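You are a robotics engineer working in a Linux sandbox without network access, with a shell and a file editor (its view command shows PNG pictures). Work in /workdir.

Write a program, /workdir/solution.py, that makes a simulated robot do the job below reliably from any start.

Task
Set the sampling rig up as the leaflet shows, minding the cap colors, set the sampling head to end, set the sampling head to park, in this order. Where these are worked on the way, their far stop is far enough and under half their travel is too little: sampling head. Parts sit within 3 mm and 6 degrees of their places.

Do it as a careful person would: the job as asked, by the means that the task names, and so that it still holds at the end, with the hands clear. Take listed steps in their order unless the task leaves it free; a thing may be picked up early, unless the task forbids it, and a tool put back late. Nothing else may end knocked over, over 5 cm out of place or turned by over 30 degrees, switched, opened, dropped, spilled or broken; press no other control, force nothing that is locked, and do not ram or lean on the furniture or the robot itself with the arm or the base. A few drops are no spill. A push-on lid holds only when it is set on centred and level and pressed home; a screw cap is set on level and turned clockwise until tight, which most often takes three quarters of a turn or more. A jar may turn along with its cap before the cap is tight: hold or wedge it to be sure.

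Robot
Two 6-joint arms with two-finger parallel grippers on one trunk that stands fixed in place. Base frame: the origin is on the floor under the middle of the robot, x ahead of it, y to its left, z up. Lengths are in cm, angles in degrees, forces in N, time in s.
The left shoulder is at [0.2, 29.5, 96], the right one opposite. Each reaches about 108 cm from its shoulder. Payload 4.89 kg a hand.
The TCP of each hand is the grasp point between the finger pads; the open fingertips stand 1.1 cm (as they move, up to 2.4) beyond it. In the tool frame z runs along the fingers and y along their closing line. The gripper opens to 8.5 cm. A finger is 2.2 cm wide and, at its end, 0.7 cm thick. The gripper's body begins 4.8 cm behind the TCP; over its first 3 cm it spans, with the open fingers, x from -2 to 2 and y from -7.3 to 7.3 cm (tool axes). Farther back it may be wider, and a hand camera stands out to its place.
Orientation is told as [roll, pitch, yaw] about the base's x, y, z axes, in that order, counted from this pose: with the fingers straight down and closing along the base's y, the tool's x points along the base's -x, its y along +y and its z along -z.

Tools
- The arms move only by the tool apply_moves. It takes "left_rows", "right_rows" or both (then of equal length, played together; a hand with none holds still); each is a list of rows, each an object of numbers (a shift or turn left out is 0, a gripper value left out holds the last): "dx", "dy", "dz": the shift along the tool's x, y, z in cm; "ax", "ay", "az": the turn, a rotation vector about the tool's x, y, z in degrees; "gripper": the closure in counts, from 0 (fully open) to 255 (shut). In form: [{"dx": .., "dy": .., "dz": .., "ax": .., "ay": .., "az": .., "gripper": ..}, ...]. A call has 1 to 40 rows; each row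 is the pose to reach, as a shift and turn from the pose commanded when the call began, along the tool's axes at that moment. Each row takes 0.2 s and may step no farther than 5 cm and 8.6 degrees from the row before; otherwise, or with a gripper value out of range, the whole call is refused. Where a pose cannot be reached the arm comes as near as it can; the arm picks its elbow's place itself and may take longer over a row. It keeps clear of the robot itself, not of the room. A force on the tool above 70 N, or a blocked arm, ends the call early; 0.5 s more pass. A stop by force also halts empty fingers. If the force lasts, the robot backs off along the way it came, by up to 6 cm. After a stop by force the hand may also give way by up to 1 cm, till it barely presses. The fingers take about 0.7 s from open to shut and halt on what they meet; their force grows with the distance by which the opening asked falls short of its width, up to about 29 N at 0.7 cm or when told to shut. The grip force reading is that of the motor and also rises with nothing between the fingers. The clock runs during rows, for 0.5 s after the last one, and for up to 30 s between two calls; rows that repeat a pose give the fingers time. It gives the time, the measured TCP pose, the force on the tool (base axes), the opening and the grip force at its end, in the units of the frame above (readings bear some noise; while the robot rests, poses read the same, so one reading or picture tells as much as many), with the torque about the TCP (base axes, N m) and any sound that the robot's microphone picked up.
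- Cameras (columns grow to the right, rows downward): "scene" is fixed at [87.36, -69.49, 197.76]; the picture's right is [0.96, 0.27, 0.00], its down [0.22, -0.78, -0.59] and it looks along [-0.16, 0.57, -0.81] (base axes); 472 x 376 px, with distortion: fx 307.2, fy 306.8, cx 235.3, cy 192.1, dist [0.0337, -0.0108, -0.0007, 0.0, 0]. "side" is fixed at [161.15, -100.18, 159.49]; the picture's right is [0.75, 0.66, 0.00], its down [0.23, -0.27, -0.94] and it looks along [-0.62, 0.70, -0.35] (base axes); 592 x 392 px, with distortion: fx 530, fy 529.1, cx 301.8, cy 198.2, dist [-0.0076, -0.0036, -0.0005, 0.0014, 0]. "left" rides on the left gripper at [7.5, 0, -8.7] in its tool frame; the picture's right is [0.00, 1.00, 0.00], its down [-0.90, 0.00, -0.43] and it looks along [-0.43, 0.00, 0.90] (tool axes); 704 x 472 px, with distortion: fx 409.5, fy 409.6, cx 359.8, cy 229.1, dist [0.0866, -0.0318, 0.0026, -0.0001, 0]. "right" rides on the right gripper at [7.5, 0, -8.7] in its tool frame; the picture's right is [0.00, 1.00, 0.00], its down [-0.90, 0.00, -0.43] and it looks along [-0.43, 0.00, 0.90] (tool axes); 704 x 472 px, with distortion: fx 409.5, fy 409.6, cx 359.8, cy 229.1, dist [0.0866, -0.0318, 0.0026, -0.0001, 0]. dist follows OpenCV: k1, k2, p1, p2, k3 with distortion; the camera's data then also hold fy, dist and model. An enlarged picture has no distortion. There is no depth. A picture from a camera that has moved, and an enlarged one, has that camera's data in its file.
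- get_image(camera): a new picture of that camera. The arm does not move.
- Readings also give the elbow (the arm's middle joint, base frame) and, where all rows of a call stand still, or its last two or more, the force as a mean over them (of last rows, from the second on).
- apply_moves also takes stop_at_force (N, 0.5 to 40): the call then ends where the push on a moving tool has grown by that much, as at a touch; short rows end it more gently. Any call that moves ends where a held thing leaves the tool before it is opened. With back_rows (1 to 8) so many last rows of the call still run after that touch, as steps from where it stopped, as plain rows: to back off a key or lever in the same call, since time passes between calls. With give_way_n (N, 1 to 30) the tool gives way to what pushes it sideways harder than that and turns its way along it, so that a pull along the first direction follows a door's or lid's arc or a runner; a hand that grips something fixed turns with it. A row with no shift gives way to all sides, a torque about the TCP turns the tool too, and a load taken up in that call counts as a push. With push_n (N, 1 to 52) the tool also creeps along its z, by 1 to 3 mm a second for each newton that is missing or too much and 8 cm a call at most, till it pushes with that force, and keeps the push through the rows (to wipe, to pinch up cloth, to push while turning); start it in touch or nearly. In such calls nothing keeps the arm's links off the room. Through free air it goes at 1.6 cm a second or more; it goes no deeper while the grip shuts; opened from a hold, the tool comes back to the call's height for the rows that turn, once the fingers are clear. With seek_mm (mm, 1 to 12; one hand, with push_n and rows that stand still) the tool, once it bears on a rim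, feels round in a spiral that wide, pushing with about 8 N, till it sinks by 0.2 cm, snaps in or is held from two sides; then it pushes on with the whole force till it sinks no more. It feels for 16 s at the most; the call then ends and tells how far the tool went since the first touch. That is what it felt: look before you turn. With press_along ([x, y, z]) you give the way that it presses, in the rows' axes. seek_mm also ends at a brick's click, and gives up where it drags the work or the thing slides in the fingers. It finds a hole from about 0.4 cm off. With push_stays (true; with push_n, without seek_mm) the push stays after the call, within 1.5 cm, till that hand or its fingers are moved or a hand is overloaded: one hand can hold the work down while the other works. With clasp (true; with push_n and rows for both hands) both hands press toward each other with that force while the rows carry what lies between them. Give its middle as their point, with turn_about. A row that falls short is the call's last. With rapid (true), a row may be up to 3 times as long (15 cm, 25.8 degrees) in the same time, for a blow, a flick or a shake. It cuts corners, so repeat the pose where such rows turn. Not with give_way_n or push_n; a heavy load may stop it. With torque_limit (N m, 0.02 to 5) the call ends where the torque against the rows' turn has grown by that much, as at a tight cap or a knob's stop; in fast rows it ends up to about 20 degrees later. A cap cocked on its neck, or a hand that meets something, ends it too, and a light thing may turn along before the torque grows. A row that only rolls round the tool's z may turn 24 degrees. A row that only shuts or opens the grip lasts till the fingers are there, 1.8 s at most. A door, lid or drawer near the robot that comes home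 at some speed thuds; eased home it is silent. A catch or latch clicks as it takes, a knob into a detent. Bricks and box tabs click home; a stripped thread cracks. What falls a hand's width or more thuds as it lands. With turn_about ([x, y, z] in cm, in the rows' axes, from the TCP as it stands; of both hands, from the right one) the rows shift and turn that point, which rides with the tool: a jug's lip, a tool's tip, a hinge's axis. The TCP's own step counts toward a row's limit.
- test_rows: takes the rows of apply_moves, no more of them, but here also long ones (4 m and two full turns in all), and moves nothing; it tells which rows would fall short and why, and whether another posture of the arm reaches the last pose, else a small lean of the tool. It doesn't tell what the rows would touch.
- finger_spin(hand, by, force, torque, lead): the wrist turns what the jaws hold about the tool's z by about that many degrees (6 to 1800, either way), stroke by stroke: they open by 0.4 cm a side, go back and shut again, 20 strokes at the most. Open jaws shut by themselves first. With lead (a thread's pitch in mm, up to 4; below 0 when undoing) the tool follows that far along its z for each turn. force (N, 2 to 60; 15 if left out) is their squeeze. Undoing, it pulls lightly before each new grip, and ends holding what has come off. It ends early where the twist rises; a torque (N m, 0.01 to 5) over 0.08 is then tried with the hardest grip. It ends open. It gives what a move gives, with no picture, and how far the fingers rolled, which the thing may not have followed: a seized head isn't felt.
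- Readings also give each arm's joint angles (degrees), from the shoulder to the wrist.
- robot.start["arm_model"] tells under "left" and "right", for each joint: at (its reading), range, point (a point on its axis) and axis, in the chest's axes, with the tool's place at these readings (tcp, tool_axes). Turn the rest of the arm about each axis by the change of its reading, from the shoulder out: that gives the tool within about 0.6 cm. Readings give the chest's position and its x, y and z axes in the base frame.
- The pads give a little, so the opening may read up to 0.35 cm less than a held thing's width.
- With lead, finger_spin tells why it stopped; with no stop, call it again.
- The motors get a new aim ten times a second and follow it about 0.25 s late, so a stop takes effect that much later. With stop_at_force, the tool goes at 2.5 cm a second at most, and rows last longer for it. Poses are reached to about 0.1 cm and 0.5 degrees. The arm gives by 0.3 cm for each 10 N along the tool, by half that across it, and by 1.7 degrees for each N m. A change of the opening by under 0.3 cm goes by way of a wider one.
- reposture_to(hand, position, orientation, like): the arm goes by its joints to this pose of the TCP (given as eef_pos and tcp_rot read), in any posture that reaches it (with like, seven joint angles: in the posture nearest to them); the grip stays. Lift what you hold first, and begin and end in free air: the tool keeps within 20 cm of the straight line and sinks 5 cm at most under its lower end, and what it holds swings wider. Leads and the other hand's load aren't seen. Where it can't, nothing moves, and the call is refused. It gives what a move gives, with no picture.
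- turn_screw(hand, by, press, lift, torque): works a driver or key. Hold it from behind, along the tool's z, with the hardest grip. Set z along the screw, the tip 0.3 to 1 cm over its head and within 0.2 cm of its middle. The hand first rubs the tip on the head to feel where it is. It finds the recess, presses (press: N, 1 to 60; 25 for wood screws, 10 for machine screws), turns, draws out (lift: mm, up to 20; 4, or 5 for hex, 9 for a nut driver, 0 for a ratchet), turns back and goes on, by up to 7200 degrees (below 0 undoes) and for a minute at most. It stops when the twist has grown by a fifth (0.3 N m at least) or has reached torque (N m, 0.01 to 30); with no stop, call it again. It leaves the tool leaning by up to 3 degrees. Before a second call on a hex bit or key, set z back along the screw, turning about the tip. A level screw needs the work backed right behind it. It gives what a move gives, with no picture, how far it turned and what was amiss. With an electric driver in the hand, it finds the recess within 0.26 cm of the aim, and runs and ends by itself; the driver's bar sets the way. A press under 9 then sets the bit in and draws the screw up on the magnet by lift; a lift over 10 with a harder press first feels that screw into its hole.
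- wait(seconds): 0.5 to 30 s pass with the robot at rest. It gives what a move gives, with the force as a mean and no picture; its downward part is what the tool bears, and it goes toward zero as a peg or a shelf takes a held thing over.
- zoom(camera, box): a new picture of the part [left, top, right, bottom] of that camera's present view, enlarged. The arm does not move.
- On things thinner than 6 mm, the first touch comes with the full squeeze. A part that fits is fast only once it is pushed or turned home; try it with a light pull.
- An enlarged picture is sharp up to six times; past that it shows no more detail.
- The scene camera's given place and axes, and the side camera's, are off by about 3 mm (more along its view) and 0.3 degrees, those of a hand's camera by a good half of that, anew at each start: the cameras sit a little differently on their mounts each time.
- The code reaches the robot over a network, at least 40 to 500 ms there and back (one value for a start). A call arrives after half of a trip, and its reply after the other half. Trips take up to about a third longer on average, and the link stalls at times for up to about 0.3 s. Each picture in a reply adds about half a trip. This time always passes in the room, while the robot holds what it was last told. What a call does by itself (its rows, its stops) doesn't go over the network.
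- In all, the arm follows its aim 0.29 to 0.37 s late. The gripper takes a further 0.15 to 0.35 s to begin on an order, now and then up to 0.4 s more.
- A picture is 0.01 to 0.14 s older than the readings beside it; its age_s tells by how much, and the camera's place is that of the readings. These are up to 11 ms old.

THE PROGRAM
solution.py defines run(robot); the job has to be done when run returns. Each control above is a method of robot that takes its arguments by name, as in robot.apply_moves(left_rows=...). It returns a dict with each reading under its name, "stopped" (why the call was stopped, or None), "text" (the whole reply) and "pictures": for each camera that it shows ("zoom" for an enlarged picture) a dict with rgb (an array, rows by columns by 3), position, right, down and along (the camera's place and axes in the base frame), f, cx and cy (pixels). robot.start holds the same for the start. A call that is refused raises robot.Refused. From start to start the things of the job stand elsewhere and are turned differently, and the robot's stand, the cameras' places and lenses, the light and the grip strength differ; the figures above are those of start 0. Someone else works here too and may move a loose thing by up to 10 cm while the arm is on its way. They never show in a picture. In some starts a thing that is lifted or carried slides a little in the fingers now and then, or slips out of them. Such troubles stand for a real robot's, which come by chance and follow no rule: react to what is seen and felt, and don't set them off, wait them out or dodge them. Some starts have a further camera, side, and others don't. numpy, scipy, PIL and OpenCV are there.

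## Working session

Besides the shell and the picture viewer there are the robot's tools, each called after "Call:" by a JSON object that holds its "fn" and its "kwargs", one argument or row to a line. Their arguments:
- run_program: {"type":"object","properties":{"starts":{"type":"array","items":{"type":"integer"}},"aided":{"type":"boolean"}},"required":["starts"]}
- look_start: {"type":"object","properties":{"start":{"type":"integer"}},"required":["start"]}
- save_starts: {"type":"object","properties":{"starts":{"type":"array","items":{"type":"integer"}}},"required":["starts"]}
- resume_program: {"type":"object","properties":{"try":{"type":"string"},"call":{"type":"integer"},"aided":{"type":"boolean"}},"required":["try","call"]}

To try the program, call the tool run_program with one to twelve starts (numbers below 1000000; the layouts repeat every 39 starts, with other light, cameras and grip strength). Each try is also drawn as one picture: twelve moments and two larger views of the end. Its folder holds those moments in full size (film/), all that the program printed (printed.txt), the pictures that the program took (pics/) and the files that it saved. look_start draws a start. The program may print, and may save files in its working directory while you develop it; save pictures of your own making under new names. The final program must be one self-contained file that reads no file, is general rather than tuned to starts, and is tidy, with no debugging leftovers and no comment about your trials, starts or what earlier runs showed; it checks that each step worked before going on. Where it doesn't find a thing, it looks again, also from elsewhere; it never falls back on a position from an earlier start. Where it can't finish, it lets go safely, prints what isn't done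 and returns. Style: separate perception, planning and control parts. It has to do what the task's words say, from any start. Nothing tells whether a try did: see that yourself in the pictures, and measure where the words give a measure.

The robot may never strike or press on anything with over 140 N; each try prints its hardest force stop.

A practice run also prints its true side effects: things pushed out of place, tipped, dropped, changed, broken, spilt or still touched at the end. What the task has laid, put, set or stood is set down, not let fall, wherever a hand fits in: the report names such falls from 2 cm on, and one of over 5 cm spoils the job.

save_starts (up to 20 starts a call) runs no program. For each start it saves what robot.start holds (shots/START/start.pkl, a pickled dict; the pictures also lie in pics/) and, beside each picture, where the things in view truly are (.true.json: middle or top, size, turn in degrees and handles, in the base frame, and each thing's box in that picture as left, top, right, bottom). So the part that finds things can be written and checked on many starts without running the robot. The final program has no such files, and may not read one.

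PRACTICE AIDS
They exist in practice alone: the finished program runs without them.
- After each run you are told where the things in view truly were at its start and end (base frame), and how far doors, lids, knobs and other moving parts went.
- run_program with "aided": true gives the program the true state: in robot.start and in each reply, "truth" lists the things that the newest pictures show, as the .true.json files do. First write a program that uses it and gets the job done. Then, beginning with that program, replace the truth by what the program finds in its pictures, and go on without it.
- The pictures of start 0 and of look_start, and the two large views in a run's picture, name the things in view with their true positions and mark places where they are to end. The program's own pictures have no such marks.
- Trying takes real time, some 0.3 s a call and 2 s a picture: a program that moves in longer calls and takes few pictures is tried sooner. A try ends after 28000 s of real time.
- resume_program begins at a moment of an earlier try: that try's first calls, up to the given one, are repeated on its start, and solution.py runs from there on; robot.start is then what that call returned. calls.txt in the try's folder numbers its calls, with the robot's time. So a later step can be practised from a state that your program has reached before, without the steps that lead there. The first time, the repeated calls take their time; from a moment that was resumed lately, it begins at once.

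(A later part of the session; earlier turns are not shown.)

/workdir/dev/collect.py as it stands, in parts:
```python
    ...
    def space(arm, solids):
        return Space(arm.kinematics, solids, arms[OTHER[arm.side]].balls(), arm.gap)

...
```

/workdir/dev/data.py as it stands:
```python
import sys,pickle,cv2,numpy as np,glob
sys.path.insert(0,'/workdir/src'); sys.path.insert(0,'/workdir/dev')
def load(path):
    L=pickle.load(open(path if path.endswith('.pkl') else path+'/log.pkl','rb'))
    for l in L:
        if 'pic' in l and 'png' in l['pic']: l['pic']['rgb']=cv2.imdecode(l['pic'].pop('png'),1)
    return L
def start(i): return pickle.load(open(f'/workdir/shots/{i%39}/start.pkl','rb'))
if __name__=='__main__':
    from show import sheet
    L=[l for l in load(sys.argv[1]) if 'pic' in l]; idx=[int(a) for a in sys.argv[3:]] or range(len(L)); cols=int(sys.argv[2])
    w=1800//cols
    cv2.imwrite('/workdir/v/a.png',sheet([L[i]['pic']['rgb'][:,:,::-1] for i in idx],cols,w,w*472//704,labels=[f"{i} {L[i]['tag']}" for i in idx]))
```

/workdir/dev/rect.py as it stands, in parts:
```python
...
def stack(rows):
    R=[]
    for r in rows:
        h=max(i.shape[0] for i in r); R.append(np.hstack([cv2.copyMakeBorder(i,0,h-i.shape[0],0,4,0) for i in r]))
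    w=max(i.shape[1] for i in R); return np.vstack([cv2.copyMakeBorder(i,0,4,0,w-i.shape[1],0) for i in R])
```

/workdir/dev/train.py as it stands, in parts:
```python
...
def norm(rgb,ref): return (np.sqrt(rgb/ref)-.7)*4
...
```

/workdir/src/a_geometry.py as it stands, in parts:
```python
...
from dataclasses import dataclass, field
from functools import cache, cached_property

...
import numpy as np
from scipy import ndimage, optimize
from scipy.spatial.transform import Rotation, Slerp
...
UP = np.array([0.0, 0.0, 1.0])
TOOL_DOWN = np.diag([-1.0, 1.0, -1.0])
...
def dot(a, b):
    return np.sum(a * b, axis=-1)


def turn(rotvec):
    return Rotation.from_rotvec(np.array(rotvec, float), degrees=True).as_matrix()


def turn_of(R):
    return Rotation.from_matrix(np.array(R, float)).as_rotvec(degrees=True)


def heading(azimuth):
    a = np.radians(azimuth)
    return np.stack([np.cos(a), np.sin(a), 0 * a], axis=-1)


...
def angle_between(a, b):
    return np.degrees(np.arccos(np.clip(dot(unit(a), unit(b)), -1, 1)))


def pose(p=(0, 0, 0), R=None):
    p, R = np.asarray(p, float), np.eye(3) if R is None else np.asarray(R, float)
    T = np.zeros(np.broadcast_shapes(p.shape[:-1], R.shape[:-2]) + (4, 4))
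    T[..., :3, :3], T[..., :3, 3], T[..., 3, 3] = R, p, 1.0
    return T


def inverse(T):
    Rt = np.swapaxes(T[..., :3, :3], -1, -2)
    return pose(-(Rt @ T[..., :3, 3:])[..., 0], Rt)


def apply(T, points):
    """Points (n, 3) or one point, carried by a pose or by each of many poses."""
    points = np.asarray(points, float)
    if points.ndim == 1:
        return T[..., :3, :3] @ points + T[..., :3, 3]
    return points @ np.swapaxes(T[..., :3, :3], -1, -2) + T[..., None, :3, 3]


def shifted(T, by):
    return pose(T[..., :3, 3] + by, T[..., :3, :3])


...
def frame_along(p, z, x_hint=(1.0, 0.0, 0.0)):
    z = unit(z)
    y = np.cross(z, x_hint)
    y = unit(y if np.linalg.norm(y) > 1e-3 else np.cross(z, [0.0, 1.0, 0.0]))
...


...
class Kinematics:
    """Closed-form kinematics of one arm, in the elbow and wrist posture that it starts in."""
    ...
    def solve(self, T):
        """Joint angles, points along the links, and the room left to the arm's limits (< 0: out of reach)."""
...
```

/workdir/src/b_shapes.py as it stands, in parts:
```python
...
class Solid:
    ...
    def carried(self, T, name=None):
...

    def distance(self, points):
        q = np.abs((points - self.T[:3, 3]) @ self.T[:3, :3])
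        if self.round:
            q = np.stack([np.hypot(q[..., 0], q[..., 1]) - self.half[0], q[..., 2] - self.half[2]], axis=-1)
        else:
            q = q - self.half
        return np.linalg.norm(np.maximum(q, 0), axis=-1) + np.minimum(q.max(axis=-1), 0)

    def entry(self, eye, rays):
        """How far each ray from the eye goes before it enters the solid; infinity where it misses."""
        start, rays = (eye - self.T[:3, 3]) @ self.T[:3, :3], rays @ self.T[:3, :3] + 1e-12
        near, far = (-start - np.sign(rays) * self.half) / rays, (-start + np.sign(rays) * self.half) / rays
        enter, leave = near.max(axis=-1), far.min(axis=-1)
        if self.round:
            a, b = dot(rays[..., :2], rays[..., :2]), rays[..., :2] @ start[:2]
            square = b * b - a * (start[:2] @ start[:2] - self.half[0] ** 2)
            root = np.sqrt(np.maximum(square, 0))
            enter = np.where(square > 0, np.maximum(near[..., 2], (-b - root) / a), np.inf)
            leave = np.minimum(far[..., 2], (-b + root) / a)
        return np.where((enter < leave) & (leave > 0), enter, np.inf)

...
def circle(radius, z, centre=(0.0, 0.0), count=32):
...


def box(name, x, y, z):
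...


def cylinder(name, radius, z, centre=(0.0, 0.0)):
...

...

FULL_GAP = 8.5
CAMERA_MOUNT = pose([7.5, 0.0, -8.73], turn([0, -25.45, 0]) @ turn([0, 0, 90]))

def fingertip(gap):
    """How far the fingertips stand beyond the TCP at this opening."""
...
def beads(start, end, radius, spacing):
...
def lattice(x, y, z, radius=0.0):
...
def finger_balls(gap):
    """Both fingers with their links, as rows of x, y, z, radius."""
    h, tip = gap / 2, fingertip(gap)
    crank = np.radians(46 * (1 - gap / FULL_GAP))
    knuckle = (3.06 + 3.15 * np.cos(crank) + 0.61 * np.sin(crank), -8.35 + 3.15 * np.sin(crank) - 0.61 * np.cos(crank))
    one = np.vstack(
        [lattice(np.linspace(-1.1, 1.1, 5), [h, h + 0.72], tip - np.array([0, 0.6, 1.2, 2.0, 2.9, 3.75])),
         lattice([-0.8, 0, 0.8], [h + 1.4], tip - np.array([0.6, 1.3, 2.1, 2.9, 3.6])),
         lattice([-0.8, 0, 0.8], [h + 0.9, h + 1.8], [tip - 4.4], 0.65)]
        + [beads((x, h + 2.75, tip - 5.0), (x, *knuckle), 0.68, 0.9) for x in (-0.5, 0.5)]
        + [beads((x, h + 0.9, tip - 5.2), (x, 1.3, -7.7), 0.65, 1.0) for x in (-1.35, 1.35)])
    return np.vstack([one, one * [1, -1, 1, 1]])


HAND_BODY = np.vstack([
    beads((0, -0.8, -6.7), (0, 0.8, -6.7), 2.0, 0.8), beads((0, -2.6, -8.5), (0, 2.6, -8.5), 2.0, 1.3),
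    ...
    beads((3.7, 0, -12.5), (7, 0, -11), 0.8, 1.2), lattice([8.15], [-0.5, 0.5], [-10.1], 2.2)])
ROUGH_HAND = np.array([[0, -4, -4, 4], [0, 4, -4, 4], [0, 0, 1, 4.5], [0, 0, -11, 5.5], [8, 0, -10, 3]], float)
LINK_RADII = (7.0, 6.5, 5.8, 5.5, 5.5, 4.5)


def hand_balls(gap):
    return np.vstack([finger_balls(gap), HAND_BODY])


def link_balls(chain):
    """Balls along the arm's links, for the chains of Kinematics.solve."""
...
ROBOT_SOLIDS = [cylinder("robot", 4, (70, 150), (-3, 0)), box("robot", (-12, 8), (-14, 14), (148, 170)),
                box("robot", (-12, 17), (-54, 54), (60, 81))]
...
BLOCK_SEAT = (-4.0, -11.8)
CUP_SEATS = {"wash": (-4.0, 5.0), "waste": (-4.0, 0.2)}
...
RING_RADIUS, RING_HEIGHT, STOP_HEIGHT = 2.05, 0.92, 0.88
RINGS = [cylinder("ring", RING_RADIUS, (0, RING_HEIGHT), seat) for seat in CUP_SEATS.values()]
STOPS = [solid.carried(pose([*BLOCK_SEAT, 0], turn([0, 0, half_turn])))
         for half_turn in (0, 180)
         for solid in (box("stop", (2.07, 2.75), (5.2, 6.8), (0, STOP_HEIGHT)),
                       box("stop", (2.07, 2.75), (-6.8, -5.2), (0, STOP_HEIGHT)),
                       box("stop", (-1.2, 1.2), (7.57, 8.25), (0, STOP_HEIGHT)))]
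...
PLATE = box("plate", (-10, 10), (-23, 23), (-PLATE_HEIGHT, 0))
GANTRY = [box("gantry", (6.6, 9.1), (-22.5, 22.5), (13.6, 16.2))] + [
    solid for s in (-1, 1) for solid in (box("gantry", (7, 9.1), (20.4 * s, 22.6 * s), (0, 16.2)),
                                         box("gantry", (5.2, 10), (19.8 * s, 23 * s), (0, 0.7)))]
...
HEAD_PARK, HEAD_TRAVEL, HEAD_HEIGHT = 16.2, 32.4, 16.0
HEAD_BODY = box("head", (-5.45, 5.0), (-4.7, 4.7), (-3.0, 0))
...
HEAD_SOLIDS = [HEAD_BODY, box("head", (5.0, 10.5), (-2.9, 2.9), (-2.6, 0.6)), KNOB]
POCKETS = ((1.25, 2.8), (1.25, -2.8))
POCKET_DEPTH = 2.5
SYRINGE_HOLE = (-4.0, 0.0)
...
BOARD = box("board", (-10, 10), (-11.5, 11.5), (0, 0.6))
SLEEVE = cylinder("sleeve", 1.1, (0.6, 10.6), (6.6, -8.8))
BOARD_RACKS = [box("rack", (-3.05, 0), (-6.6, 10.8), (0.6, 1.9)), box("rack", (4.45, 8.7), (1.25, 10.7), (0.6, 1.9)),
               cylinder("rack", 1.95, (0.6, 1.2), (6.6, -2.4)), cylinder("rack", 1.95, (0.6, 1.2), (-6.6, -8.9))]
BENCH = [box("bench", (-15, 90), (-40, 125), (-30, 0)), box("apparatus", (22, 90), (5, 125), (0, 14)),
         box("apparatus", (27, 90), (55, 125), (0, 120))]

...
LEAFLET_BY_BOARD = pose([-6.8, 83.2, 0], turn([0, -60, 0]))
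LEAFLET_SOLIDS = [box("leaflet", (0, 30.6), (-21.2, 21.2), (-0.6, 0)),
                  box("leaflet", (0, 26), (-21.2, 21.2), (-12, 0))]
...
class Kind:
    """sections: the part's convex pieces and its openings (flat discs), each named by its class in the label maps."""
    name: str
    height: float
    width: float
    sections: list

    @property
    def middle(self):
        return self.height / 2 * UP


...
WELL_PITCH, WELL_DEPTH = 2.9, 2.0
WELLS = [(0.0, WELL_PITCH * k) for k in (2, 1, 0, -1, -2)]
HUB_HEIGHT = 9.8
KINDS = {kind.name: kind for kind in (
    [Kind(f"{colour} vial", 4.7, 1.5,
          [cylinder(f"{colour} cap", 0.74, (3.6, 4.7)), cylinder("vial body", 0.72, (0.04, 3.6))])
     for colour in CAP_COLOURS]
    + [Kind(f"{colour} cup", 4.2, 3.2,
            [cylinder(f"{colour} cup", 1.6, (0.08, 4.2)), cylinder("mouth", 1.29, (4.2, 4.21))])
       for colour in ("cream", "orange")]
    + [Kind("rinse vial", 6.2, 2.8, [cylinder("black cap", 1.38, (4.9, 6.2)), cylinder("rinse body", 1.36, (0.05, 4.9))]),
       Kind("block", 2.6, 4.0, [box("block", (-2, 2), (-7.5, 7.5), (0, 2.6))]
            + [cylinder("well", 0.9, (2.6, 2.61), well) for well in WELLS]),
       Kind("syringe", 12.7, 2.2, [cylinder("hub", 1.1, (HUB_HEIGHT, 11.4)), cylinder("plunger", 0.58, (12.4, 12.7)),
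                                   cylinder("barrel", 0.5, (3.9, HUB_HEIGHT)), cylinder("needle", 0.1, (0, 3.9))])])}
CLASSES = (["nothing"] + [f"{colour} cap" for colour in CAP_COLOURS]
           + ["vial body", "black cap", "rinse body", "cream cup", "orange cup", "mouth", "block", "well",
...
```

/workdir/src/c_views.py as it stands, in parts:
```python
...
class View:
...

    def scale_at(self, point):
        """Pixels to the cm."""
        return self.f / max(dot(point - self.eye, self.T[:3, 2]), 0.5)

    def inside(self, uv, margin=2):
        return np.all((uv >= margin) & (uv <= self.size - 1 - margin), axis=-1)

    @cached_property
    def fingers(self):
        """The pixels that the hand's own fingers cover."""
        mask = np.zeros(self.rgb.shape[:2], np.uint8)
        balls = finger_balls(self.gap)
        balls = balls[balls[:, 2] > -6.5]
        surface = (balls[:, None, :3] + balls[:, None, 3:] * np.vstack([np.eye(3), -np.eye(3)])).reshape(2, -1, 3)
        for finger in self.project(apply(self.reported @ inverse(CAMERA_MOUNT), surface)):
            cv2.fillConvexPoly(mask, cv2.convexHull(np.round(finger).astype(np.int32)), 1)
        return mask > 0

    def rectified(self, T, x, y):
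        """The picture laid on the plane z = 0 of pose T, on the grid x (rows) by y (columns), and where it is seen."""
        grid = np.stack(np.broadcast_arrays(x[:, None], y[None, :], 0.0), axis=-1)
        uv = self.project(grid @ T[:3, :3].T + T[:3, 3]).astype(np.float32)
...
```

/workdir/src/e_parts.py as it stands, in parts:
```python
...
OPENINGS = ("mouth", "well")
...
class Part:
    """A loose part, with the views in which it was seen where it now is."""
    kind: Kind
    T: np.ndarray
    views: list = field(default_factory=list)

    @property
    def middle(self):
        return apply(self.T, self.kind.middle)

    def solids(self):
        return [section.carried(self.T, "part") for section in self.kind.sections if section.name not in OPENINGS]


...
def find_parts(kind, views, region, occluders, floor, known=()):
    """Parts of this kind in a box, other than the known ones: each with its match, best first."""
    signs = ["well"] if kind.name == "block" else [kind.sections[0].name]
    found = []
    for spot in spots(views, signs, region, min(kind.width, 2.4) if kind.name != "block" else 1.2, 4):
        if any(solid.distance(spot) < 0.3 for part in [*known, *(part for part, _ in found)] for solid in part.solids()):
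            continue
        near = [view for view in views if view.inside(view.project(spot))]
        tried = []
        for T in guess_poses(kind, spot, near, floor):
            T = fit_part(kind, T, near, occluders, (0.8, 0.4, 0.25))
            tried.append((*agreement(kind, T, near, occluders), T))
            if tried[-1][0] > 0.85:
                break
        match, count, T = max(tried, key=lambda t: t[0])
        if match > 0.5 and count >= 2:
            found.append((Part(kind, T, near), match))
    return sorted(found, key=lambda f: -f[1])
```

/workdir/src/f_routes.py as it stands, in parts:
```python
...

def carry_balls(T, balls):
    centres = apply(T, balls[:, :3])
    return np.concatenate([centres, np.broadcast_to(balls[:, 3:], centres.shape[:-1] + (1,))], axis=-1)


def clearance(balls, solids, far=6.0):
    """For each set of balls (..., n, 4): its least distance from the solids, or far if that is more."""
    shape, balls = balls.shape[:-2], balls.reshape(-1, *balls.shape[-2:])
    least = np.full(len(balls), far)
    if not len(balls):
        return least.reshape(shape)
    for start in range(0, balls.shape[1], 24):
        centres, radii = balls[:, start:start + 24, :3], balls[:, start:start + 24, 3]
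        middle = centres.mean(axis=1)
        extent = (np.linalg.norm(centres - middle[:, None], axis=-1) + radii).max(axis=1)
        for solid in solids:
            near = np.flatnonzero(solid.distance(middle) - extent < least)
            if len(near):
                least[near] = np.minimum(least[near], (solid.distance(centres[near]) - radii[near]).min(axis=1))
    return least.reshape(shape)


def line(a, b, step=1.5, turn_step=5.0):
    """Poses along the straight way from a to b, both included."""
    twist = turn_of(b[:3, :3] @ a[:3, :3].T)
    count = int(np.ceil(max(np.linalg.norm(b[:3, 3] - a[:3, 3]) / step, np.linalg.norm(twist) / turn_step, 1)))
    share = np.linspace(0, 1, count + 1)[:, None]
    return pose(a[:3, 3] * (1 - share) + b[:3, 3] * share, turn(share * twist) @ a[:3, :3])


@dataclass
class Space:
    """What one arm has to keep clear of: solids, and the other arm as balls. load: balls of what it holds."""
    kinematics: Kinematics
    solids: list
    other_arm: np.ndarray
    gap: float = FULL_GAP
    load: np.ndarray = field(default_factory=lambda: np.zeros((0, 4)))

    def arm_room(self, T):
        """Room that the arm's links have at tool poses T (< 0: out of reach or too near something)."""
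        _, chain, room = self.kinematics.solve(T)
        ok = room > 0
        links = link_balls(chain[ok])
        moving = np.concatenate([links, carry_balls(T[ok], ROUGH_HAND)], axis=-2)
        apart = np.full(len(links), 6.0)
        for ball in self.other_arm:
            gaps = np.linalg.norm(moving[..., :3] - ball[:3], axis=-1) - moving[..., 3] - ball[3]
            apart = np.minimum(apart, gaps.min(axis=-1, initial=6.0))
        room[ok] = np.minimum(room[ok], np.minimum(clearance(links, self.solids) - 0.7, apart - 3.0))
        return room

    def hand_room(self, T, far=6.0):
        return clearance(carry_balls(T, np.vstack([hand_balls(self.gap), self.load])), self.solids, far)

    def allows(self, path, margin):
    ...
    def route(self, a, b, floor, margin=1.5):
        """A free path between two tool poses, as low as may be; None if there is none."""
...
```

View /workdir/v/tilted.png

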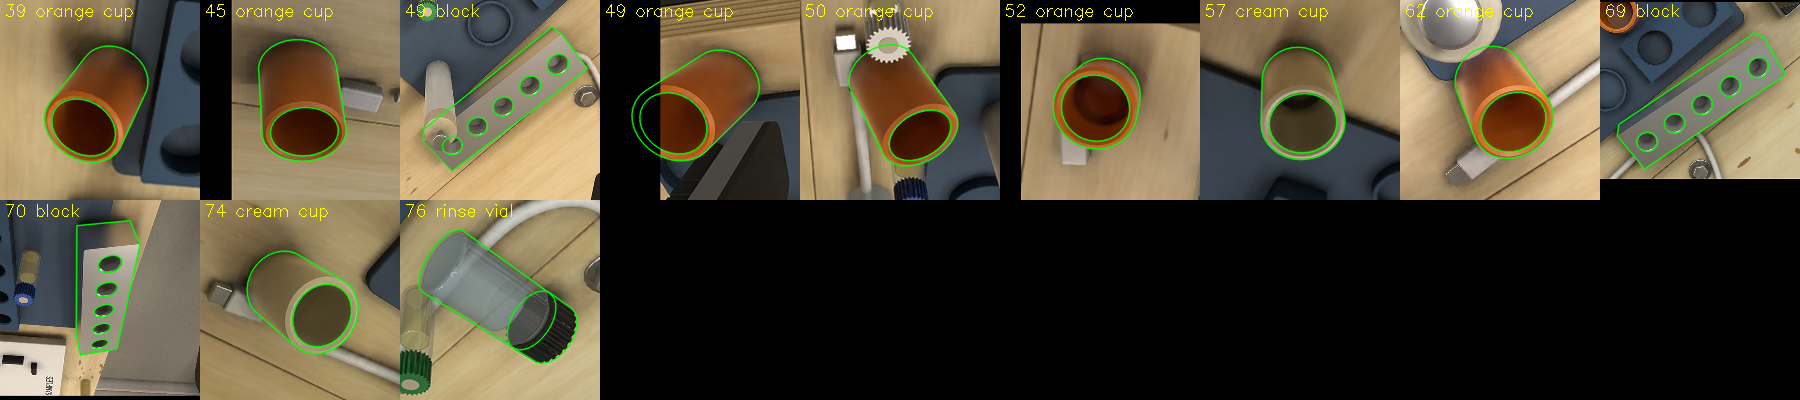

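```bash
cd /workdir; cat > src/g_moves.py <<'E'
from e_parts import *  # build: drop
from f_routes import *  # build: drop

# =====================================================================================
# Planning: what is where, and how to move a part
# =====================================================================================

BACK_OFF = 6.0
OVER_RIM = 1.2
PLAY = 0.7
LEAST_ROOM = 0.1
RELAY_COST = 7.0


@dataclass
class Seat:
    """The pose in which a part is to be left, and how deep it sits there. A passing place has no name."""
    T: np.ndarray
    depth: float = 0.0
    name: str = None


@dataclass
class World:
    """What is known of the bench. misses: tool poses at which something went wrong."""
    stage: np.ndarray
    board: np.ndarray
    travel: float = 0.0
    parts: list = field(default_factory=list)
    misses: list = field(default_factory=list)

    @property
    def head(self):
        return self.stage @ pose([0, HEAD_PARK - self.travel, HEAD_HEIGHT])

    @property
    def leaflet(self):
        return self.board @ LEAFLET_BY_BOARD

    def supports(self):
        return [BENCH.carried(self.board), BOARD.carried(self.board), PLATE.carried(self.stage)]

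    def fixtures(self):
        return ([solid.carried(self.stage) for solid in GANTRY + RINGS + STOPS]
                + [solid.carried(self.head) for solid in HEAD_SOLIDS]
                + [solid.carried(self.board) for solid in [SLEEVE, *BOARD_RACKS]]
                + [solid.carried(self.leaflet) for solid in LEAFLET_SOLIDS])

    def surroundings(self):
        return ROBOT_SOLIDS + [solid.carried(self.board) for solid in APPARATUS]

    def loose(self, *without):
        return [solid for part in self.parts if part not in without for solid in part.solids()]

    def occluders(self, *without):
        return self.supports()[1:] + self.fixtures() + self.loose(*without)

    def solids(self, *without):
        return self.supports() + self.fixtures() + self.surroundings() + self.loose(*without)

    def seated(self, name):
        return next((part for part in self.parts if part.seat == name), None)

    def riders(self):
        """The parts that sit in the head."""
        body = HEAD_BODY.carried(self.head)
        return [part for part in self.parts if any(body.distance(solid.T[:3, 3]) < 1.5 for solid in part.solids())]

    def slid(self, travel):
        """This world with the head, and all that it carries, at another place on its rail."""
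        shift, riders = (self.travel - travel) * self.stage[:3, 1], self.riders()
        parts = [Part(part.kind, shifted(part.T, shift), part.seat) if part in riders else part for part in self.parts]
        return World(self.stage, self.board, travel, parts, self.misses)

    def seat(self, name):
        """A seat by its name: "block", "well 1" to "well 5" from the PARK side, a ring's, "pocket 1" or 2, "hole"."""
        word, _, number = name.partition(" ")
        if word == "well":
            block = self.seated("block").T
            wells = sorted(WELLS, key=lambda well: -dot(block[:3, 1], self.stage[:3, 1]) * well[1])
            return Seat(block @ pose([*wells[int(number) - 1], KINDS["block"].height - WELL_DEPTH]), WELL_DEPTH, name)
        if word == "pocket":
            return Seat(self.head @ pose([*POCKETS[int(number) - 1], -POCKET_DEPTH]), POCKET_DEPTH, name)
        if word == "hole":
            return Seat(self.head @ pose([*SYRINGE_HOLE, -HUB_HEIGHT]), HUB_HEIGHT, name)
        if word == "block":
            return Seat(self.stage @ pose([*BLOCK_SEAT, 0]), STOP_HEIGHT, name)
        return Seat(self.stage @ pose([*CUP_SEATS[word], 0]), RING_HEIGHT, name)

    def level_under(self, point):
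        """The height of the bench, board or plate at this place."""
        tops = [(s, s.T[2, 3] + s.half[2]) for s in self.supports()]
        return max((top for s, top in tops if s.distance(np.array([*point[:2], top])) < 0.01), default=tops[0][1])

    def free_spots(self, part):
        """Level places with room for this part, and how much room each has."""
        radius = part.kind.width / 2
        grid = apply(self.board, lattice(np.arange(-10, 16, 1.5), np.arange(-19, 56, 1.5), [0])[:, :3])
        grid[:, 2] = [self.level_under(point) for point in grid]
        reserved = box("block seat", (-2, 2), (-7.5, 7.5), (0, 3)).carried(self.seat("block").T)
        solids = self.fixtures() + self.surroundings() + self.loose(part) + [reserved, PLUG.carried(self.board)]
        room = np.min([solid.distance(grid + lift * UP) for solid in solids for lift in (0.4, 3, 9)], axis=0) - radius
        rim = circle(radius + 1.2, 0, count=8)
        keep = [k for k in np.flatnonzero(room > 1.2) if all(self.level_under(p) == grid[k, 2] for p in grid[k] + rim)]
        return grid[keep], room[keep]


def load_balls(kind):
    """Balls that cover a part, in its own axes."""
    if kind.name == "block":
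        return np.vstack([lattice([-0.8, 0.8], np.linspace(-6.3, 6.3, 9), [1.3], 1.3), lattice([-2, 2], [-7.5, 7.5], [0, 2.6])])
    return np.vstack([beads(s.T[:3, 3] - (s.half[2] - 0.5 * s.half[0]) * UP, s.T[:3, 3] + (s.half[2] - 0.5 * s.half[0]) * UP,
                            s.half[0], 0.8) for s in kind.sections if s.name not in OPENINGS])


def grasp_pose(kind, tilt, low, shallow=False):
    """The tool's pose in the part's axes. It leans by tilt about its closing line, the pads' lowest corner at low."""
    sine, cosine = abs(np.sin(np.radians(tilt))), abs(np.cos(np.radians(tilt)))
    across = min(1.2 * sine, kind.width / 2 - 0.2 - PAD_HALF * cosine) if shallow else 1.2 * sine
    height = low + PAD_HALF * sine
    R = turn([0, tilt, 0]) @ TOOL_DOWN
    pad_end = np.array([-np.sign(tilt) * across, 0, height if abs(tilt) <= 90 else kind.height - height])
    return pose(pad_end - fingertip(kind.width) * R[:, 2], R)


@cache
def grasps_of(name):
    """The grasps of a kind of part (or of the knob), and how much each is to be avoided."""
    kind, options = {**KINDS, "knob": KNOB_KIND}[name], []
    tilts = [0] + [sign * tilt for tilt in (15, 30, 45, 60, 75, 88, 135) for sign in (1, -1)]
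    for tilt, (rank, low), shallow in itertools.product(tilts, enumerate(kind.grip_heights), (False, True)):
        T = grasp_pose(kind, tilt, low, shallow)
        cost = (tilt / 45) ** 2 + 0.5 * rank + 0.5 * shallow + 0.3 * (tilt < 0)
        if name == "block" and not shallow and abs(tilt) < 50:
            options += [(pose([0, along, 0], turn([0, 0, 90])) @ T, cost + abs(along)) for along in (0, -1.5, 1.5, -3, 3)]
        elif name != "block" and not (shallow and (abs(tilt) < 40 or np.allclose(T, grasp_pose(kind, tilt, low)))):
            options.append((T, cost))
    return np.array([T for T, _ in options]), np.array([cost for _, cost in options])


def backed_off(T, distance=BACK_OFF):
    return shifted(T, -distance * T[..., :3, 2])


def lift_for(part):
    """How far a part has to rise to be free of any holder."""
    return HUB_HEIGHT + 1.8 if part.kind.name == "syringe" and part.T[2, 2] > 0.8 else 4.0


class Dock:
    """The ways in which one hand can hold a part at one place: a cost for each grasp and spin about the part's axis."""

    def __init__(self, kinematics, world, kind, T, lift, grasps, without=()):
        self.width, self.lift = kind.width, lift
        self.space = Space(kinematics, world.solids(*without))
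        self.groups = [[s] for s in world.supports()] + [world.fixtures() + world.surroundings(), world.loose(*without)]
        if kind.name != "block":
            T = frame_along(T[:3, 3], T[:3, 2], -UP if abs(T[2, 2]) < 0.99 else world.stage[:3, 0])
        spins = np.arange(0, 360, 180.0 if kind.name == "block" else 10.0)
        self.tools = T @ pose(R=turn(spins[:, None] * UP)) @ grasps[:, None]
        self.cost = np.full(self.tools.shape[:2], np.inf)
        self.checked = np.zeros(self.cost.shape, bool)
        ends = np.stack([self.tools, backed_off(self.tools), shifted(self.tools, lift * UP)])
        reach = kinematics.solve(ends)[2].min(axis=0)
        ok = (reach > 0) & (self.tools[..., 2, 2] < 0.05)
        self.extra = 0.3 * np.maximum(3 - reach, 0) + 0.5 * (1 + self.tools[..., 2, 2])
        for miss in world.misses + [None]:
            if miss is not None:
                alike = np.linalg.norm(self.tools[..., :3, 3] - miss[:3, 3], axis=-1) < 1.0
                self.extra += 3.0 * alike * (np.abs(dot(self.tools[..., :3, 1], miss[:3, 1])) > 0.93)
        plug = PLUG.carried(world.board)
        self.extra += 1.0 * (plug.distance(self.tools[..., :3, 3] + 2.4 * self.tools[..., :3, 2]) < 0.5 * kind.width + 0.8)
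        self.cost[ok] = self.extra[ok] + self.crowding(self.tools[ok][:, None])

    def balls(self, gap):
        return np.vstack([finger_balls(gap), pad_balls(self.width - 0.1), HAND_BODY + [0, 0, 0, 0.4]])

    def crowding(self, paths, play=PLAY):
        """The cost of how near the hand comes to things along each path."""
        balls, total = self.balls(self.width + play), np.zeros(len(paths))
        for group in self.groups:
            ok = np.isfinite(total)
            room = clearance(carry_balls(paths[ok], balls), group, 0.7).min(axis=-1)
            total[ok] += np.where(room < LEAST_ROOM, np.inf, 3 * ((0.7 - room) / 0.6) ** 2)
        return total

    def best(self, grasp):
        """The best spin for this grasp, checked along the hand's way in and out."""
        while True:
            at = grasp, np.argmin(self.cost[grasp])
            if self.checked[at] or np.isinf(self.cost[at]):
                return at
            T = self.tools[at]
            path = np.concatenate([line(backed_off(T), T, 0.8), line(T, shifted(T, self.lift * UP), 0.8)])
            jump = np.abs(np.diff(self.space.kinematics.solve(path)[0], axis=0)).max()
            free = jump < 30 and self.space.arm_room(path[::2]).min() > 0
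            self.cost[at] = self.extra[at] + self.crowding(path[None])[0] if free else np.inf
            self.checked[at] = True

    def opening(self, T):
        """The widest useful opening with which to come to a tool pose."""
        path = line(backed_off(T), T, 0.8)[None]
        least = self.crowding(path)[0]
        return self.width + next(play for play in (2.0, 1.5, 1.1, PLAY) if self.crowding(path, play)[0] <= least + 0.4)


@dataclass
class Move:
    """One hand takes a part at the tool pose pick, coming with this opening, and leaves it at a seat."""
    side: str
    part: Part
    seat: Seat
    pick: np.ndarray
    place: np.ndarray
    opening: float
    cost: float


class Planner:
    """Chooses hands and grasps, and passing places where a part cannot go straight to its seat."""

    def __init__(self, kinematics, world):
        self.kinematics, self.world = kinematics, world

    def docks(self, kind, T, lift, without):
        return {side: Dock(kinematics, self.world, kind, T, lift, grasps_of(kind.name)[0], without)
                for side, kinematics in self.kinematics.items()}

    def join(self, part, seat, picks, places):
        """The cheapest move between two sets of docks; None if no grasp suits both."""
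        moves = []
        for side in self.kinematics:
            pick, place = picks[side], places[side]
            while True:
                total = grasps_of(part.kind.name)[1] + pick.cost.min(axis=1) + place.cost.min(axis=1)
                grasp = np.argmin(total)
                if np.isinf(total[grasp]):
                    break
                a, b = pick.best(grasp), place.best(grasp)
                if grasps_of(part.kind.name)[1][grasp] + pick.cost[a] + place.cost[b] <= total[grasp]:
                    moves.append(Move(side, part, seat, pick.tools[a], place.tools[b], pick.opening(pick.tools[a]), total[grasp]))
                    break
        return min(moves, key=lambda move: move.cost, default=None)

    def passing_places(self, part, toward, count):
        """Places at which to leave a part for a while, best first; one that is upside down is laid on its side."""
        spots, room = self.world.free_spots(part)
        spans = [np.linalg.norm(spots - kinematics.base, axis=1) for kinematics in self.kinematics.values()]
        badness = (2 * np.maximum(4.5 - room, 0) + 0.3 * np.maximum(np.max(spans, axis=0) - 78, 0)
                   + 0.05 * (np.linalg.norm(spots - part.middle, axis=1) + np.linalg.norm(spots - toward, axis=1)))
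        chosen = []
        for spot in spots[np.argsort(badness)]:
            if len(chosen) < count and all(np.linalg.norm(spot - other) > 7 for other in [*chosen, part.middle]):
                chosen.append(spot)
        if part.T[2, 2] > -0.6:
            return [Seat(pose(spot)) for spot in chosen]
        return [Seat(frame_along(spot + part.kind.width / 2 * UP - part.kind.height / 2 * axis, axis))
                for spot in chosen[:2] for axis in heading(np.arange(0, 360, 90.0))]

    def first_move(self, part, seat, ignored=()):
        """The first move that brings a part toward its seat, with the cost of all of them; None if there is none."""
        kind, without = part.kind, (part, *ignored)
        picks = self.docks(kind, part.T, lift_for(part), without)
        if all(np.isinf(dock.cost).all() for dock in picks.values()):
            return None
        places = self.docks(kind, seat.T, seat.depth + OVER_RIM, without)
        best = self.join(part, seat, picks, places)
        if kind.name in ("block", "syringe"):
            return best
        for tried, stop in enumerate(self.passing_places(part, seat.T[:3, 3], 8)):
            if best and best.cost < RELAY_COST + 2 + 2 * tried:
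                break
            between = self.docks(kind, stop.T, 4.0, without)
            first = self.join(part, stop, picks, between)
            second = first and self.join(part, seat, between, places)
            if first and (second or stop.T[2, 2] < 0.5):
                first.cost += RELAY_COST + (second.cost if second else 20)
                best = min(first, best or first, key=lambda move: move.cost)
        return best

    def clearing_move(self, part, seat):
        """A move that takes away a neighbour which is in the way; None if none would help."""
        options = []
        for other in self.world.parts:
            apart = min(solid.distance(part.middle) for solid in other.solids())
            if other is part or other.seat or other.kind.name in ("block", "syringe") or apart > 9:
                continue
            then = self.first_move(part, seat, [other])
            picks = then and self.docks(other.kind, other.T, lift_for(other), [other])
            for stop in self.passing_places(other, other.middle, 5) if then else ():
                if np.linalg.norm(stop.T[:3, 3] - part.middle) > 10:
                    move = self.join(other, stop, picks, self.docks(other.kind, stop.T, 4.0, [other]))
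                    if move:
                        move.cost += RELAY_COST + then.cost
                        options.append(move)
                        break
        return min(options, key=lambda move: move.cost, default=None)

    def placing(self, side, part, held, seat, near):
        """The tool pose that seats a part held like this (its pose in tool axes), near a given one; None if there is none."""
        dock = Dock(self.kinematics[side], self.world, part.kind, seat.T, seat.depth + OVER_RIM, inverse(held)[None], [part])
        dock.extra += np.linalg.norm(turn_of(near[:3, :3].T @ dock.tools[0, :, :3, :3]), axis=-1) / 60
        dock.cost += dock.extra
        at = dock.best(0)
        return dock.tools[at] if np.isfinite(dock.cost[at]) else None

    def slide(self, goal):
        """The hand, the grip on the knob and the opening that take the head farthest toward a travel, and how far."""
        grasps, dislike = grasps_of("knob")
        count = int(abs(goal - self.world.travel) / 4) + 2
        options = []
        for side, kinematics in self.kinematics.items():
            worst = None
            for reached, travel in enumerate(np.linspace(self.world.travel, goal, count)):
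                world = self.world.slid(travel)
                dock = Dock(kinematics, world, KNOB_KIND, world.head @ KNOB_FOOT, 0.0, grasps, ["knob"])
                first = dock if worst is None else first
                worst = dock.cost if worst is None else np.maximum(worst, dock.cost)
                cost = worst + dislike[:, None] + 2 * np.abs(dot(dock.tools[..., :3, 1], world.stage[:3, 0]))
                for at in zip(*np.unravel_index(np.argsort(cost, axis=None)[:20], cost.shape)):
                    a, b = first.tools[at], dock.tools[at]
                    path = np.concatenate([line(backed_off(a), a), line(a, b), line(b, backed_off(b))])
                    smooth = np.abs(np.diff(kinematics.solve(path)[0], axis=0)).max() < 30
                    if reached and np.isfinite(cost[at]) and smooth and dock.space.arm_room(path).min() > 0:
                        options.append((cost[at] - 10 * reached, side, a, first, travel))
                        break
        if not options:
            return None
        _, side, grip, dock, travel = min(options, key=lambda option: option[0])
        return side, grip, dock.opening(grip), travel
E
python3 - <<'E'
import re
p='/workdir/src/b_shapes.py'; s=open(p).read()
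s=s.replace('''HAND_BODY = np.vstack([''','''def pad_balls(gap):
    return lattice(np.linspace(-PAD_HALF, PAD_HALF, 3), [-gap / 2, gap / 2], fingertip(gap) - np.array([0, 0.9, 1.8, 2.8]))


HAND_BODY = np.vstack([''')
s=s.replace("FULL_GAP = 8.5\n","FULL_GAP, PAD_HALF = 8.5, 1.1\n").replace("np.linspace(-1.1, 1.1, 5)","np.linspace(-PAD_HALF, PAD_HALF, 5)")
s=s.replace('''BENCH = [box("bench", (-15, 90), (-40, 125), (-30, 0)), box("apparatus", (22, 90), (5, 125), (0, 14)),
         box("apparatus", (27, 90), (55, 125), (0, 120))]''','''BENCH = box("bench", (-15, 90), (-40, 125), (-30, 0))
APPARATUS = [box("apparatus", (22, 90), (5, 125), (0, 14)), box("apparatus", (27, 90), (55, 125), (0, 120))]
PLUG = box("plug", (12.8, 15), (-15, -10.5), (0, 0.65))''')
s=s.replace('''    """sections: the part's convex pieces and its openings (flat discs), each named by its class in the label maps."""
    name: str
    height: float
    width: float
''','''    """grip_heights: where the pads may end, best first.

    sections: the part's convex pieces and its openings (flat discs), each named by its class in the label maps.
    """
    name: str
    height: float
    width: float
    grip_heights: tuple
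''')
s=s.replace('4.7, 1.5,\n','4.7, 1.5, (2.45, 3.0, 1.4),\n').replace('4.2, 3.2,\n','4.2, 3.2, (1.5, 2.3, 0.7),\n')
s=s.replace('''Kind("rinse vial", 6.2, 2.8, [cylinder''','''Kind("rinse vial", 6.2, 2.8, (3.1, 4.1, 1.8),
            [cylinder''')
s=s.replace('''Kind("block", 2.6, 4.0, [box("block", (-2, 2), (-7.5, 7.5), (0, 2.6))]
            + [cylinder''','''Kind("block", 2.6, 4.0, (0.6, 1.1, 1.6),
            [box("block", (-2, 2), (-7.5, 7.5), (0, 2.6))] + [cylinder''')
s=s.replace('''Kind("syringe", 12.7, 2.2, [cylinder("hub", 1.1, (HUB_HEIGHT, 11.4)), cylinder("plunger", 0.58, (12.4, 12.7)),
                                   cylinder''','''Kind("syringe", 12.7, 2.2, (10.15,),
            [cylinder("hub", 1.1, (HUB_HEIGHT, 11.4)), cylinder("plunger", 0.58, (12.4, 12.7)),
             cylinder''')
s=s.replace('CLASSES = (','KNOB_KIND, KNOB_FOOT = Kind("knob", 2.3, 2.0, (0.2, 0.8), []), pose([8.0, 0, 1.4])\nCLASSES = (')
open(p,'w').write(s)
p='/workdir/src/e_parts.py'; s=open(p).read()
s=s.replace('''    """A loose part, with the views in which it was seen where it now is."""
    kind: Kind
    T: np.ndarray
''','''    """A loose part, with the name of the seat that it is in, and the views that showed it where it now is."""
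    kind: Kind
    T: np.ndarray
    seat: str = None
''').replace("Part(kind, T, near)","Part(kind, T, views=near)")
open(p,'w').write(s)
p='/workdir/src/f_routes.py'; s=open(p).read()
s=s.replace('''    """What one arm has to keep clear of: solids, and the other arm as balls. load: balls of what it holds."""''','''    """What one arm has to keep clear of. load: balls that cover what it holds, in tool axes."""''').replace("    other_arm: np.ndarray\n","")
a=s.index("        links = link_balls(chain[ok])"); b=s.index("        return room\n")
s=s[:a]+"        room[ok] = np.minimum(room[ok], clearance(link_balls(chain[ok]), self.solids) - 0.7)\n"+s[b:]
open(p,'w').write(s)
p='/workdir/src/g_moves.py'; s=open(p).read()
s=s.replace('''        for miss in world.misses + [None]:
            if miss is not None:
                alike = np.linalg.norm(self.tools[..., :3, 3] - miss[:3, 3], axis=-1) < 1.0
                self.extra += 3.0 * alike * (np.abs(dot(self.tools[..., :3, 1], miss[:3, 1])) > 0.93)
''','''        for miss in world.misses:
            alike = np.linalg.norm(self.tools[..., :3, 3] - miss[:3, 3], axis=-1) < 1.0
            self.extra += 3.0 * alike * (np.abs(dot(self.tools[..., :3, 1], miss[:3, 1])) > 0.93)
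''')
s=s.replace('''[world.fixtures() + world.surroundings(), world.loose(*without)]''','''[
            [s for s in world.fixtures() + world.surroundings() if s.name != kind.name], world.loose(*without)]''').replace(', 0.0, grasps, ["knob"])',', 0.0, grasps)')
open(p,'w').write(s)
E
cat > dev/p1.py <<'E'
import sys,os,time; sys.path[:0]=['/workdir/src','/workdir/dev']
os.environ['OPENBLAS_NUM_THREADS']='1'
from data import *
from g_moves import *
np.set_printoptions(precision=1,suppress=True,linewidth=170)
RUNS={int(f.split('start')[1].split('.')[0])%39:f[:-6] for f in glob.glob('/workdir/data/*.parts')}
def world_of(i):
    cal=pickle.load(open(RUNS[i]+'.cal','rb')); P=pickle.load(open(RUNS[i]+'.parts','rb'))
    d=cal['stage'][:3,3]-cal['true_stage'][:3,3]
    w=World(cal['stage'],shifted(cal['true_board'],d),0.,[Part(KINDS[k],T) for k,T in P])
    s=start(i); return w,{side:Kinematics(s,side) for side in('left','right')}
STEPS=[[('block','block')],[(f'{c} vial',f'well {k+1}') for k,c in enumerate(('blue','red','white','green','yellow'))],[('cream cup','wash ring'),('orange cup','waste ring')],[('rinse vial','pocket 1'),('rinse vial','pocket 2')],[('syringe','hole')]]
def tilt(T): return round(angle_between(T[:3,2],-UP))
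if __name__=='__main__':
  for i in [int(a) for a in sys.argv[1:]] or range(39):
    w,K=world_of(i); pl=Planner(K,w); t0=time.time(); out=[]
    for step in STEPS:
        todo=list(step)
        for _ in range(14):
            if not todo: break
            opts=[(p,n) for k,n in todo for p in w.parts if p.kind.name==k and not p.seat]
            p,n=min(opts,key=lambda o:round(o[0].T[2,2],1))
            m=pl.first_move(p,w.seat(n))
            if m is None or m.cost>18:
                c=pl.clearing_move(p,w.seat(n))
                if c and (m is None or c.cost<m.cost): m=c
            if m is None: out.append(f'**FAIL {p.kind.name}**'); todo=[t for t in todo if t[1]!=n]; p.T=w.seat(n).T; p.seat=n; continue
            held=inverse(m.pick)@m.part.T; sp=Space(K[m.side],w.solids(m.part),m.part.kind.width,carry_balls(held,load_balls(m.part.kind)))
            r=sp.route(shifted(m.pick,lift_for(m.part)*UP),shifted(m.place,(m.seat.depth+OVER_RIM)*UP),92.)
            out.append(f"{m.part.kind.name[:3]}{'' if m.seat.name else '~'}{m.side[0].upper()}{tilt(m.pick)}/{tilt(m.place)}:{m.cost:.0f}"+('' if r is not None else '**NOROUTE**'))
            m.part.T=m.seat.T; m.part.seat=m.seat.name
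            if m.seat.name: todo=[t for t in todo if t[1]!=n]
    s=pl.slide(HEAD_TRAVEL+.5)
    print(i,' '.join(out),'| slide',s and (s[0][0],tilt(s[1]),round(s[3],1)),round(time.time()-t0),'s',flush=True)
E
python3 dev/p1.py 26 0; cat data/train2.txt
```

```text
26 bloL15/15:1 blu~R15/75:15 yelL15/45:2 redL30/45:3 bluL0/0:0 whiR0/0:0 greR0/0:0 creR15/15:0 oraR15/15:0 rin~R0/0:13 rinR30/60:6 rinL30/30:1 syrL45/45:4 | slide ('l', 15, np.float64(32.9)) 64 s
0 bloR15/15:1 bluR0/0:0 redR0/0:0 whiR0/0:0 greR0/0:0 yelR15/15:1 creR15/15:0 oraR14/15:0 rinR45/45:1 rinR30/30:1 syrR45/45:4 | slide ('l', 30, np.float64(32.9)) 61 s
84179 weights
50 13 0.1382
```

```bash
cd /workdir; python3 -m cProfile -s cumtime dev/p1.py 0 | head -40 | cut -c1-150
```

```text
0 bloR15/15:1 bluR0/0:0 redR0/0:0 whiR0/0:0 greR0/0:0 yelR15/15:1 creR15/15:0 oraR14/15:0 rinR45/45:1 rinR30/30:1 syrR45/45:4 | slide ('l', 30, np.flo
         7386228 function calls (7367608 primitive calls) in 71.770 seconds

   Ordered by: cumulative time

   ncalls  tottime  percall  cumtime  percall filename:lineno(function)
    545/1    0.039    0.000   71.865   71.865 {built-in method builtins.exec}
        1    0.006    0.006   71.865   71.865 p1.py:1(<module>)
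      936    7.828    0.008   49.213    0.053 f_routes.py:13(clearance)
       11    0.001    0.000   47.819    4.347 g_moves.py:260(first_move)
      146    0.135    0.001   42.990    0.294 g_moves.py:178(crowding)
   257916   17.415    0.000   37.484    0.000 b_shapes.py:19(distance)
       64    0.059    0.001   36.288    0.567 g_moves.py:153(__init__)
       22    0.012    0.001   27.705    1.259 g_moves.py:225(docks)
   573331   18.761    0.000   18.761    0.000 {method 'reduce' of 'numpy.ufunc' objects}
   271942    5.149    0.000   12.991    0.000 _linalg.py:2623(norm)
       11    0.021    0.002   10.966    0.997 f_routes.py:85(route)
        9    0.006    0.001   10.756    1.195 g_moves.py:245(passing_places)
        9    0.154    0.017   10.701    1.189 g_moves.py:95(free_spots)
       83    0.013    0.000   10.438    0.126 f_routes.py:56(allows)
        1    0.012    0.012    9.948    9.948 g_moves.py:307(slide)
    35417    0.322    0.000    9.806    0.000 g_moves.py:90(level_under)
       11    0.006    0.001    9.357    0.851 g_moves.py:229(join)
   267645    0.583    0.000    8.464    0.000 {method 'max' of 'numpy.ndarray' objects}
    37294    0.181    0.000    8.435    0.000 {built-in method builtins.max}
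    92213    1.107    0.000    8.252    0.000 g_moves.py:93(<genexpr>)
   267645    0.275    0.000    7.880    0.000 _methods.py:41(_amax)
     5182    0.033    0.000    7.582    0.001 {built-in method builtins.all}
    31877    0.172    0.000    7.534    0.000 g_moves.py:104(<genexpr>)
       72    0.010    0.000    7.365    0.102 __init__.py:1(<module>)
       60    0.001    0.000    6.843    0.114 f_routes.py:53(hand_room)
       40    0.017    0.000    5.450    0.136 g_moves.py:187(best)
      146    0.016    0.000    4.971    0.034 f_routes.py:46(arm_room)
      801    1.455    0.002    4.550    0.006 f_routes.py:8(carry_balls)
    10074    0.066    0.000    4.303    0.000 {method 'mean' of 'numpy.ndarray' objects}
    10106    0.352    0.000    4.238    0.000 _methods.py:117(_mean)
       18    0.001    0.000    4.082    0.227 g_moves.py:200(opening)
    656/2    0.013    0.000    3.063    1.532 <frozen importlib._bootstrap>:1349(_find_and_load)
    654/2    0.009    0.000    3.063    1.532 <frozen importlib._bootstrap>:1304(_find_and_load_unlocked)
    627/2    0.011    0.000    3.062    1.531 <frozen importlib._bootstrap>:911(_load_unlocked)
```

```bash
cd /workdir; python3 - <<'E'
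p='/workdir/src/b_shapes.py'; s=open(p).read()
a=s.index("    def distance(self, points):"); b=s.index("    def entry(")
s=s[:a]+'''    def distance(self, points):
        """How far points are from the surface (< 0 inside)."""
        x, y, z = np.tensordot(self.T[:3, :3].T, points - self.T[:3, 3], (1, -1))
        if self.round:
            over = np.sqrt(x * x + y * y) - self.half[0], np.abs(z) - self.half[2]
        else:
            over = np.abs(x) - self.half[0], np.abs(y) - self.half[1], np.abs(z) - self.half[2]
        return np.sqrt(sum(np.maximum(d, 0) ** 2 for d in over)) + np.minimum(reduce(np.maximum, over), 0)

'''+s[b:]
s=s.replace("ROUGH_HAND = np.array([[0, -4, -4, 4], [0, 4, -4, 4], [0, 0, 1, 4.5], [0, 0, -11, 5.5], [8, 0, -10, 3]], float)\n","")
open(p,'w').write(s)
p='/workdir/src/a_geometry.py'; s=open(p).read()
s=s.replace("cache, cached_property","cache, cached_property, reduce").replace("from scipy import ndimage, optimize","from scipy import ndimage")
s=s.replace("    return np.sum(a * b, axis=-1)\n",'    return np.einsum("...i,...i", a, b)\n')
open(p,'w').write(s)
p='/workdir/src/f_routes.py'; s=open(p).read()
a=s.index("def carry_balls"); b=s.index("def line(")
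s=s[:a]+'''def carry_balls(T, balls):
    return np.column_stack([apply(T, balls[:, :3]), balls[:, 3]])


def clearance(balls, solids, far):
    """For each set of balls (..., n, 4): its least distance from the solids, or far if that is more."""
    least = np.full(balls.shape[:-1], far)
    if least.size:
        low, high = balls[..., :3].reshape(-1, 3).min(axis=0), balls[..., :3].reshape(-1, 3).max(axis=0)
        for solid in solids:
            if solid.distance((low + high) / 2) < np.linalg.norm(high - low) / 2 + balls[..., 3].max() + far:
                least = np.minimum(least, solid.distance(balls[..., :3]) - balls[..., 3])
    return least.min(axis=-1)


class Body:
    """Balls that move as one, sorted into bunches so that those far from a solid can be passed over."""

    def __init__(self, balls):
        bunches = [balls]
        while len(bunches[0]) > 20:
            bunches = [half for b in bunches
                       for half in np.array_split(b[np.argsort(b[:, np.ptp(b[:, :3], axis=0).argmax()])], 2)]
        self.bunches = np.array([np.resize(bunch, bunches[0].shape) for bunch in bunches])
        self.middles = self.bunches[..., :3].mean(axis=1)
        self.extents = (np.linalg.norm(self.bunches[..., :3] - self.middles[:, None], axis=-1) + self.bunches[..., 3]).max(axis=1)
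        self.middle = self.middles.mean(axis=0)
        self.extent = (np.linalg.norm(self.middles - self.middle, axis=1) + self.extents).max()

    def clearance(self, T, solids, far):
        """For each pose: the least distance from the solids, or far if that is more."""
        shape, T = T.shape[:-2], T.reshape(-1, 4, 4)
        least, middle, middles = np.full(len(T), far), apply(T, self.middle), apply(T, self.middles)
        for solid in solids:
            near = np.flatnonzero(solid.distance(middle) - self.extent < least)
            if len(near):
                at, bunch = np.nonzero(solid.distance(middles[near]) - self.extents < least[near, None])
                balls = self.bunches[bunch]
                gaps = solid.distance(apply(T[near[at]], balls[..., :3])) - balls[..., 3]
                np.minimum.at(least, near[at], gaps.min(axis=1))
        return least.reshape(shape)


'''+s[b:]
s=s.replace("clearance(link_balls(chain[ok]), self.solids) - 0.7","clearance(link_balls(chain[ok]), self.solids, 6.0) - 0.7")
s=s.replace('''    def hand_room(self, T, far=6.0):
        return clearance(carry_balls(T, np.vstack([hand_balls(self.gap), self.load])), self.solids, far)
''','''    @cached_property
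    def hand(self):
        return Body(np.vstack([finger_balls(self.gap), HAND_BODY, self.load]))

    def hand_room(self, T, far):
        return self.hand.clearance(T, self.solids, far)
''')
open(p,'w').write(s)
p='/workdir/src/b_shapes.py'; s=open(p).read()
s=s.replace('''def hand_balls(gap):
    return np.vstack([finger_balls(gap), HAND_BODY])


''','')
open(p,'w').write(s)
p='/workdir/src/g_moves.py'; s=open(p).read()
s=s.replace('''    def balls(self, gap):
        return np.vstack([finger_balls(gap), pad_balls(self.width - 0.1), HAND_BODY + [0, 0, 0, 0.4]])

''','')
s=s.replace('''class Dock:''','''@cache
def gripping_hand(width, play):
    """The hand as it comes to a part of this width, with the pads where they will be once shut on it."""
    return Body(np.vstack([finger_balls(width + play), pad_balls(width - 0.1), HAND_BODY + [0, 0, 0, 0.4]]))


class Dock:''')
s=s.replace("balls, total = self.balls(self.width + play), np.zeros(len(paths))","total = np.zeros(len(paths))").replace("clearance(carry_balls(paths[ok], balls), group, 0.7)","gripping_hand(self.width, play).clearance(paths[ok], group, 0.7)")
a=s.index("    def level_under"); b=s.index("    def free_spots")
s=s[:a]+'''    def level_under(self, points):
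        """The height of the bench, board or plate at each place."""
        level = np.full(points.shape[:-1], self.board[2, 3])
        for solid in self.supports()[1:]:
            top = solid.T[2, 3] + solid.half[2]
            level = np.where(solid.distance(points * [1, 1, 0] + top * UP) < 0.01, top, level)
        return level

'''+s[b:]
s=s.replace("grid[:, 2] = [self.level_under(point) for point in grid]","grid[:, 2] = self.level_under(grid)")
s=s.replace('''        rim = circle(radius + 1.2, 0, count=8)
        keep = [k for k in np.flatnonzero(room > 1.2) if all(self.level_under(p) == grid[k, 2] for p in grid[k] + rim)]
''','''        keep = (room > 1.2) & (np.ptp(self.level_under(grid[:, None] + circle(radius + 1.2, 0, count=8)), axis=1) == 0)
''')
open(p,'w').write(s)
E
python3 -m cProfile -s tottime dev/p1.py 0 | head -20 | cut -c1-150;  (nohup python3 dev/p1.py > data/p1.txt 2>&1 &)
```

```text
0 bloR15/15:1 bluR0/0:0 redR0/0:0 whiR0/0:0 greR0/0:0 yelR15/15:1 creR15/15:0 oraR14/15:0 rinR45/45:1 rinR30/30:1 syrR45/45:4 | slide ('l', 30, np.flo
         2543954 function calls (2527757 primitive calls) in 20.355 seconds

   Ordered by: internal time

   ncalls  tottime  percall  cumtime  percall filename:lineno(function)
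    37197    4.030    0.000   10.045    0.000 b_shapes.py:19(distance)
    37197    2.409    0.000    3.698    0.000 numeric.py:1002(tensordot)
   129803    1.365    0.000    1.365    0.000 b_shapes.py:26(<genexpr>)
     7915    1.203    0.000    1.268    0.000 a_geometry.py:63(apply)
      790    1.141    0.001    9.373    0.012 f_routes.py:37(clearance)
    37197    0.594    0.000    1.958    0.000 {built-in method builtins.sum}
      542    0.461    0.001    1.966    0.004 a_geometry.py:122(_solve)
    20646    0.453    0.000    0.453    0.000 {method 'reduce' of 'numpy.ufunc' objects}
      146    0.365    0.002    4.224    0.029 f_routes.py:12(clearance)
   148788    0.353    0.000    0.486    0.000 {built-in method math.prod}
    37197    0.321    0.000    0.321    0.000 {built-in method _functools.reduce}
   115375    0.286    0.000    0.286    0.000 {method 'reshape' of 'numpy.ndarray' objects}
200181/198868    0.284    0.000    0.285    0.000 {built-in method builtins.len}
      759    0.268    0.000    0.268    0.000 {method 'read' of '_io.BufferedReader' objects}
```

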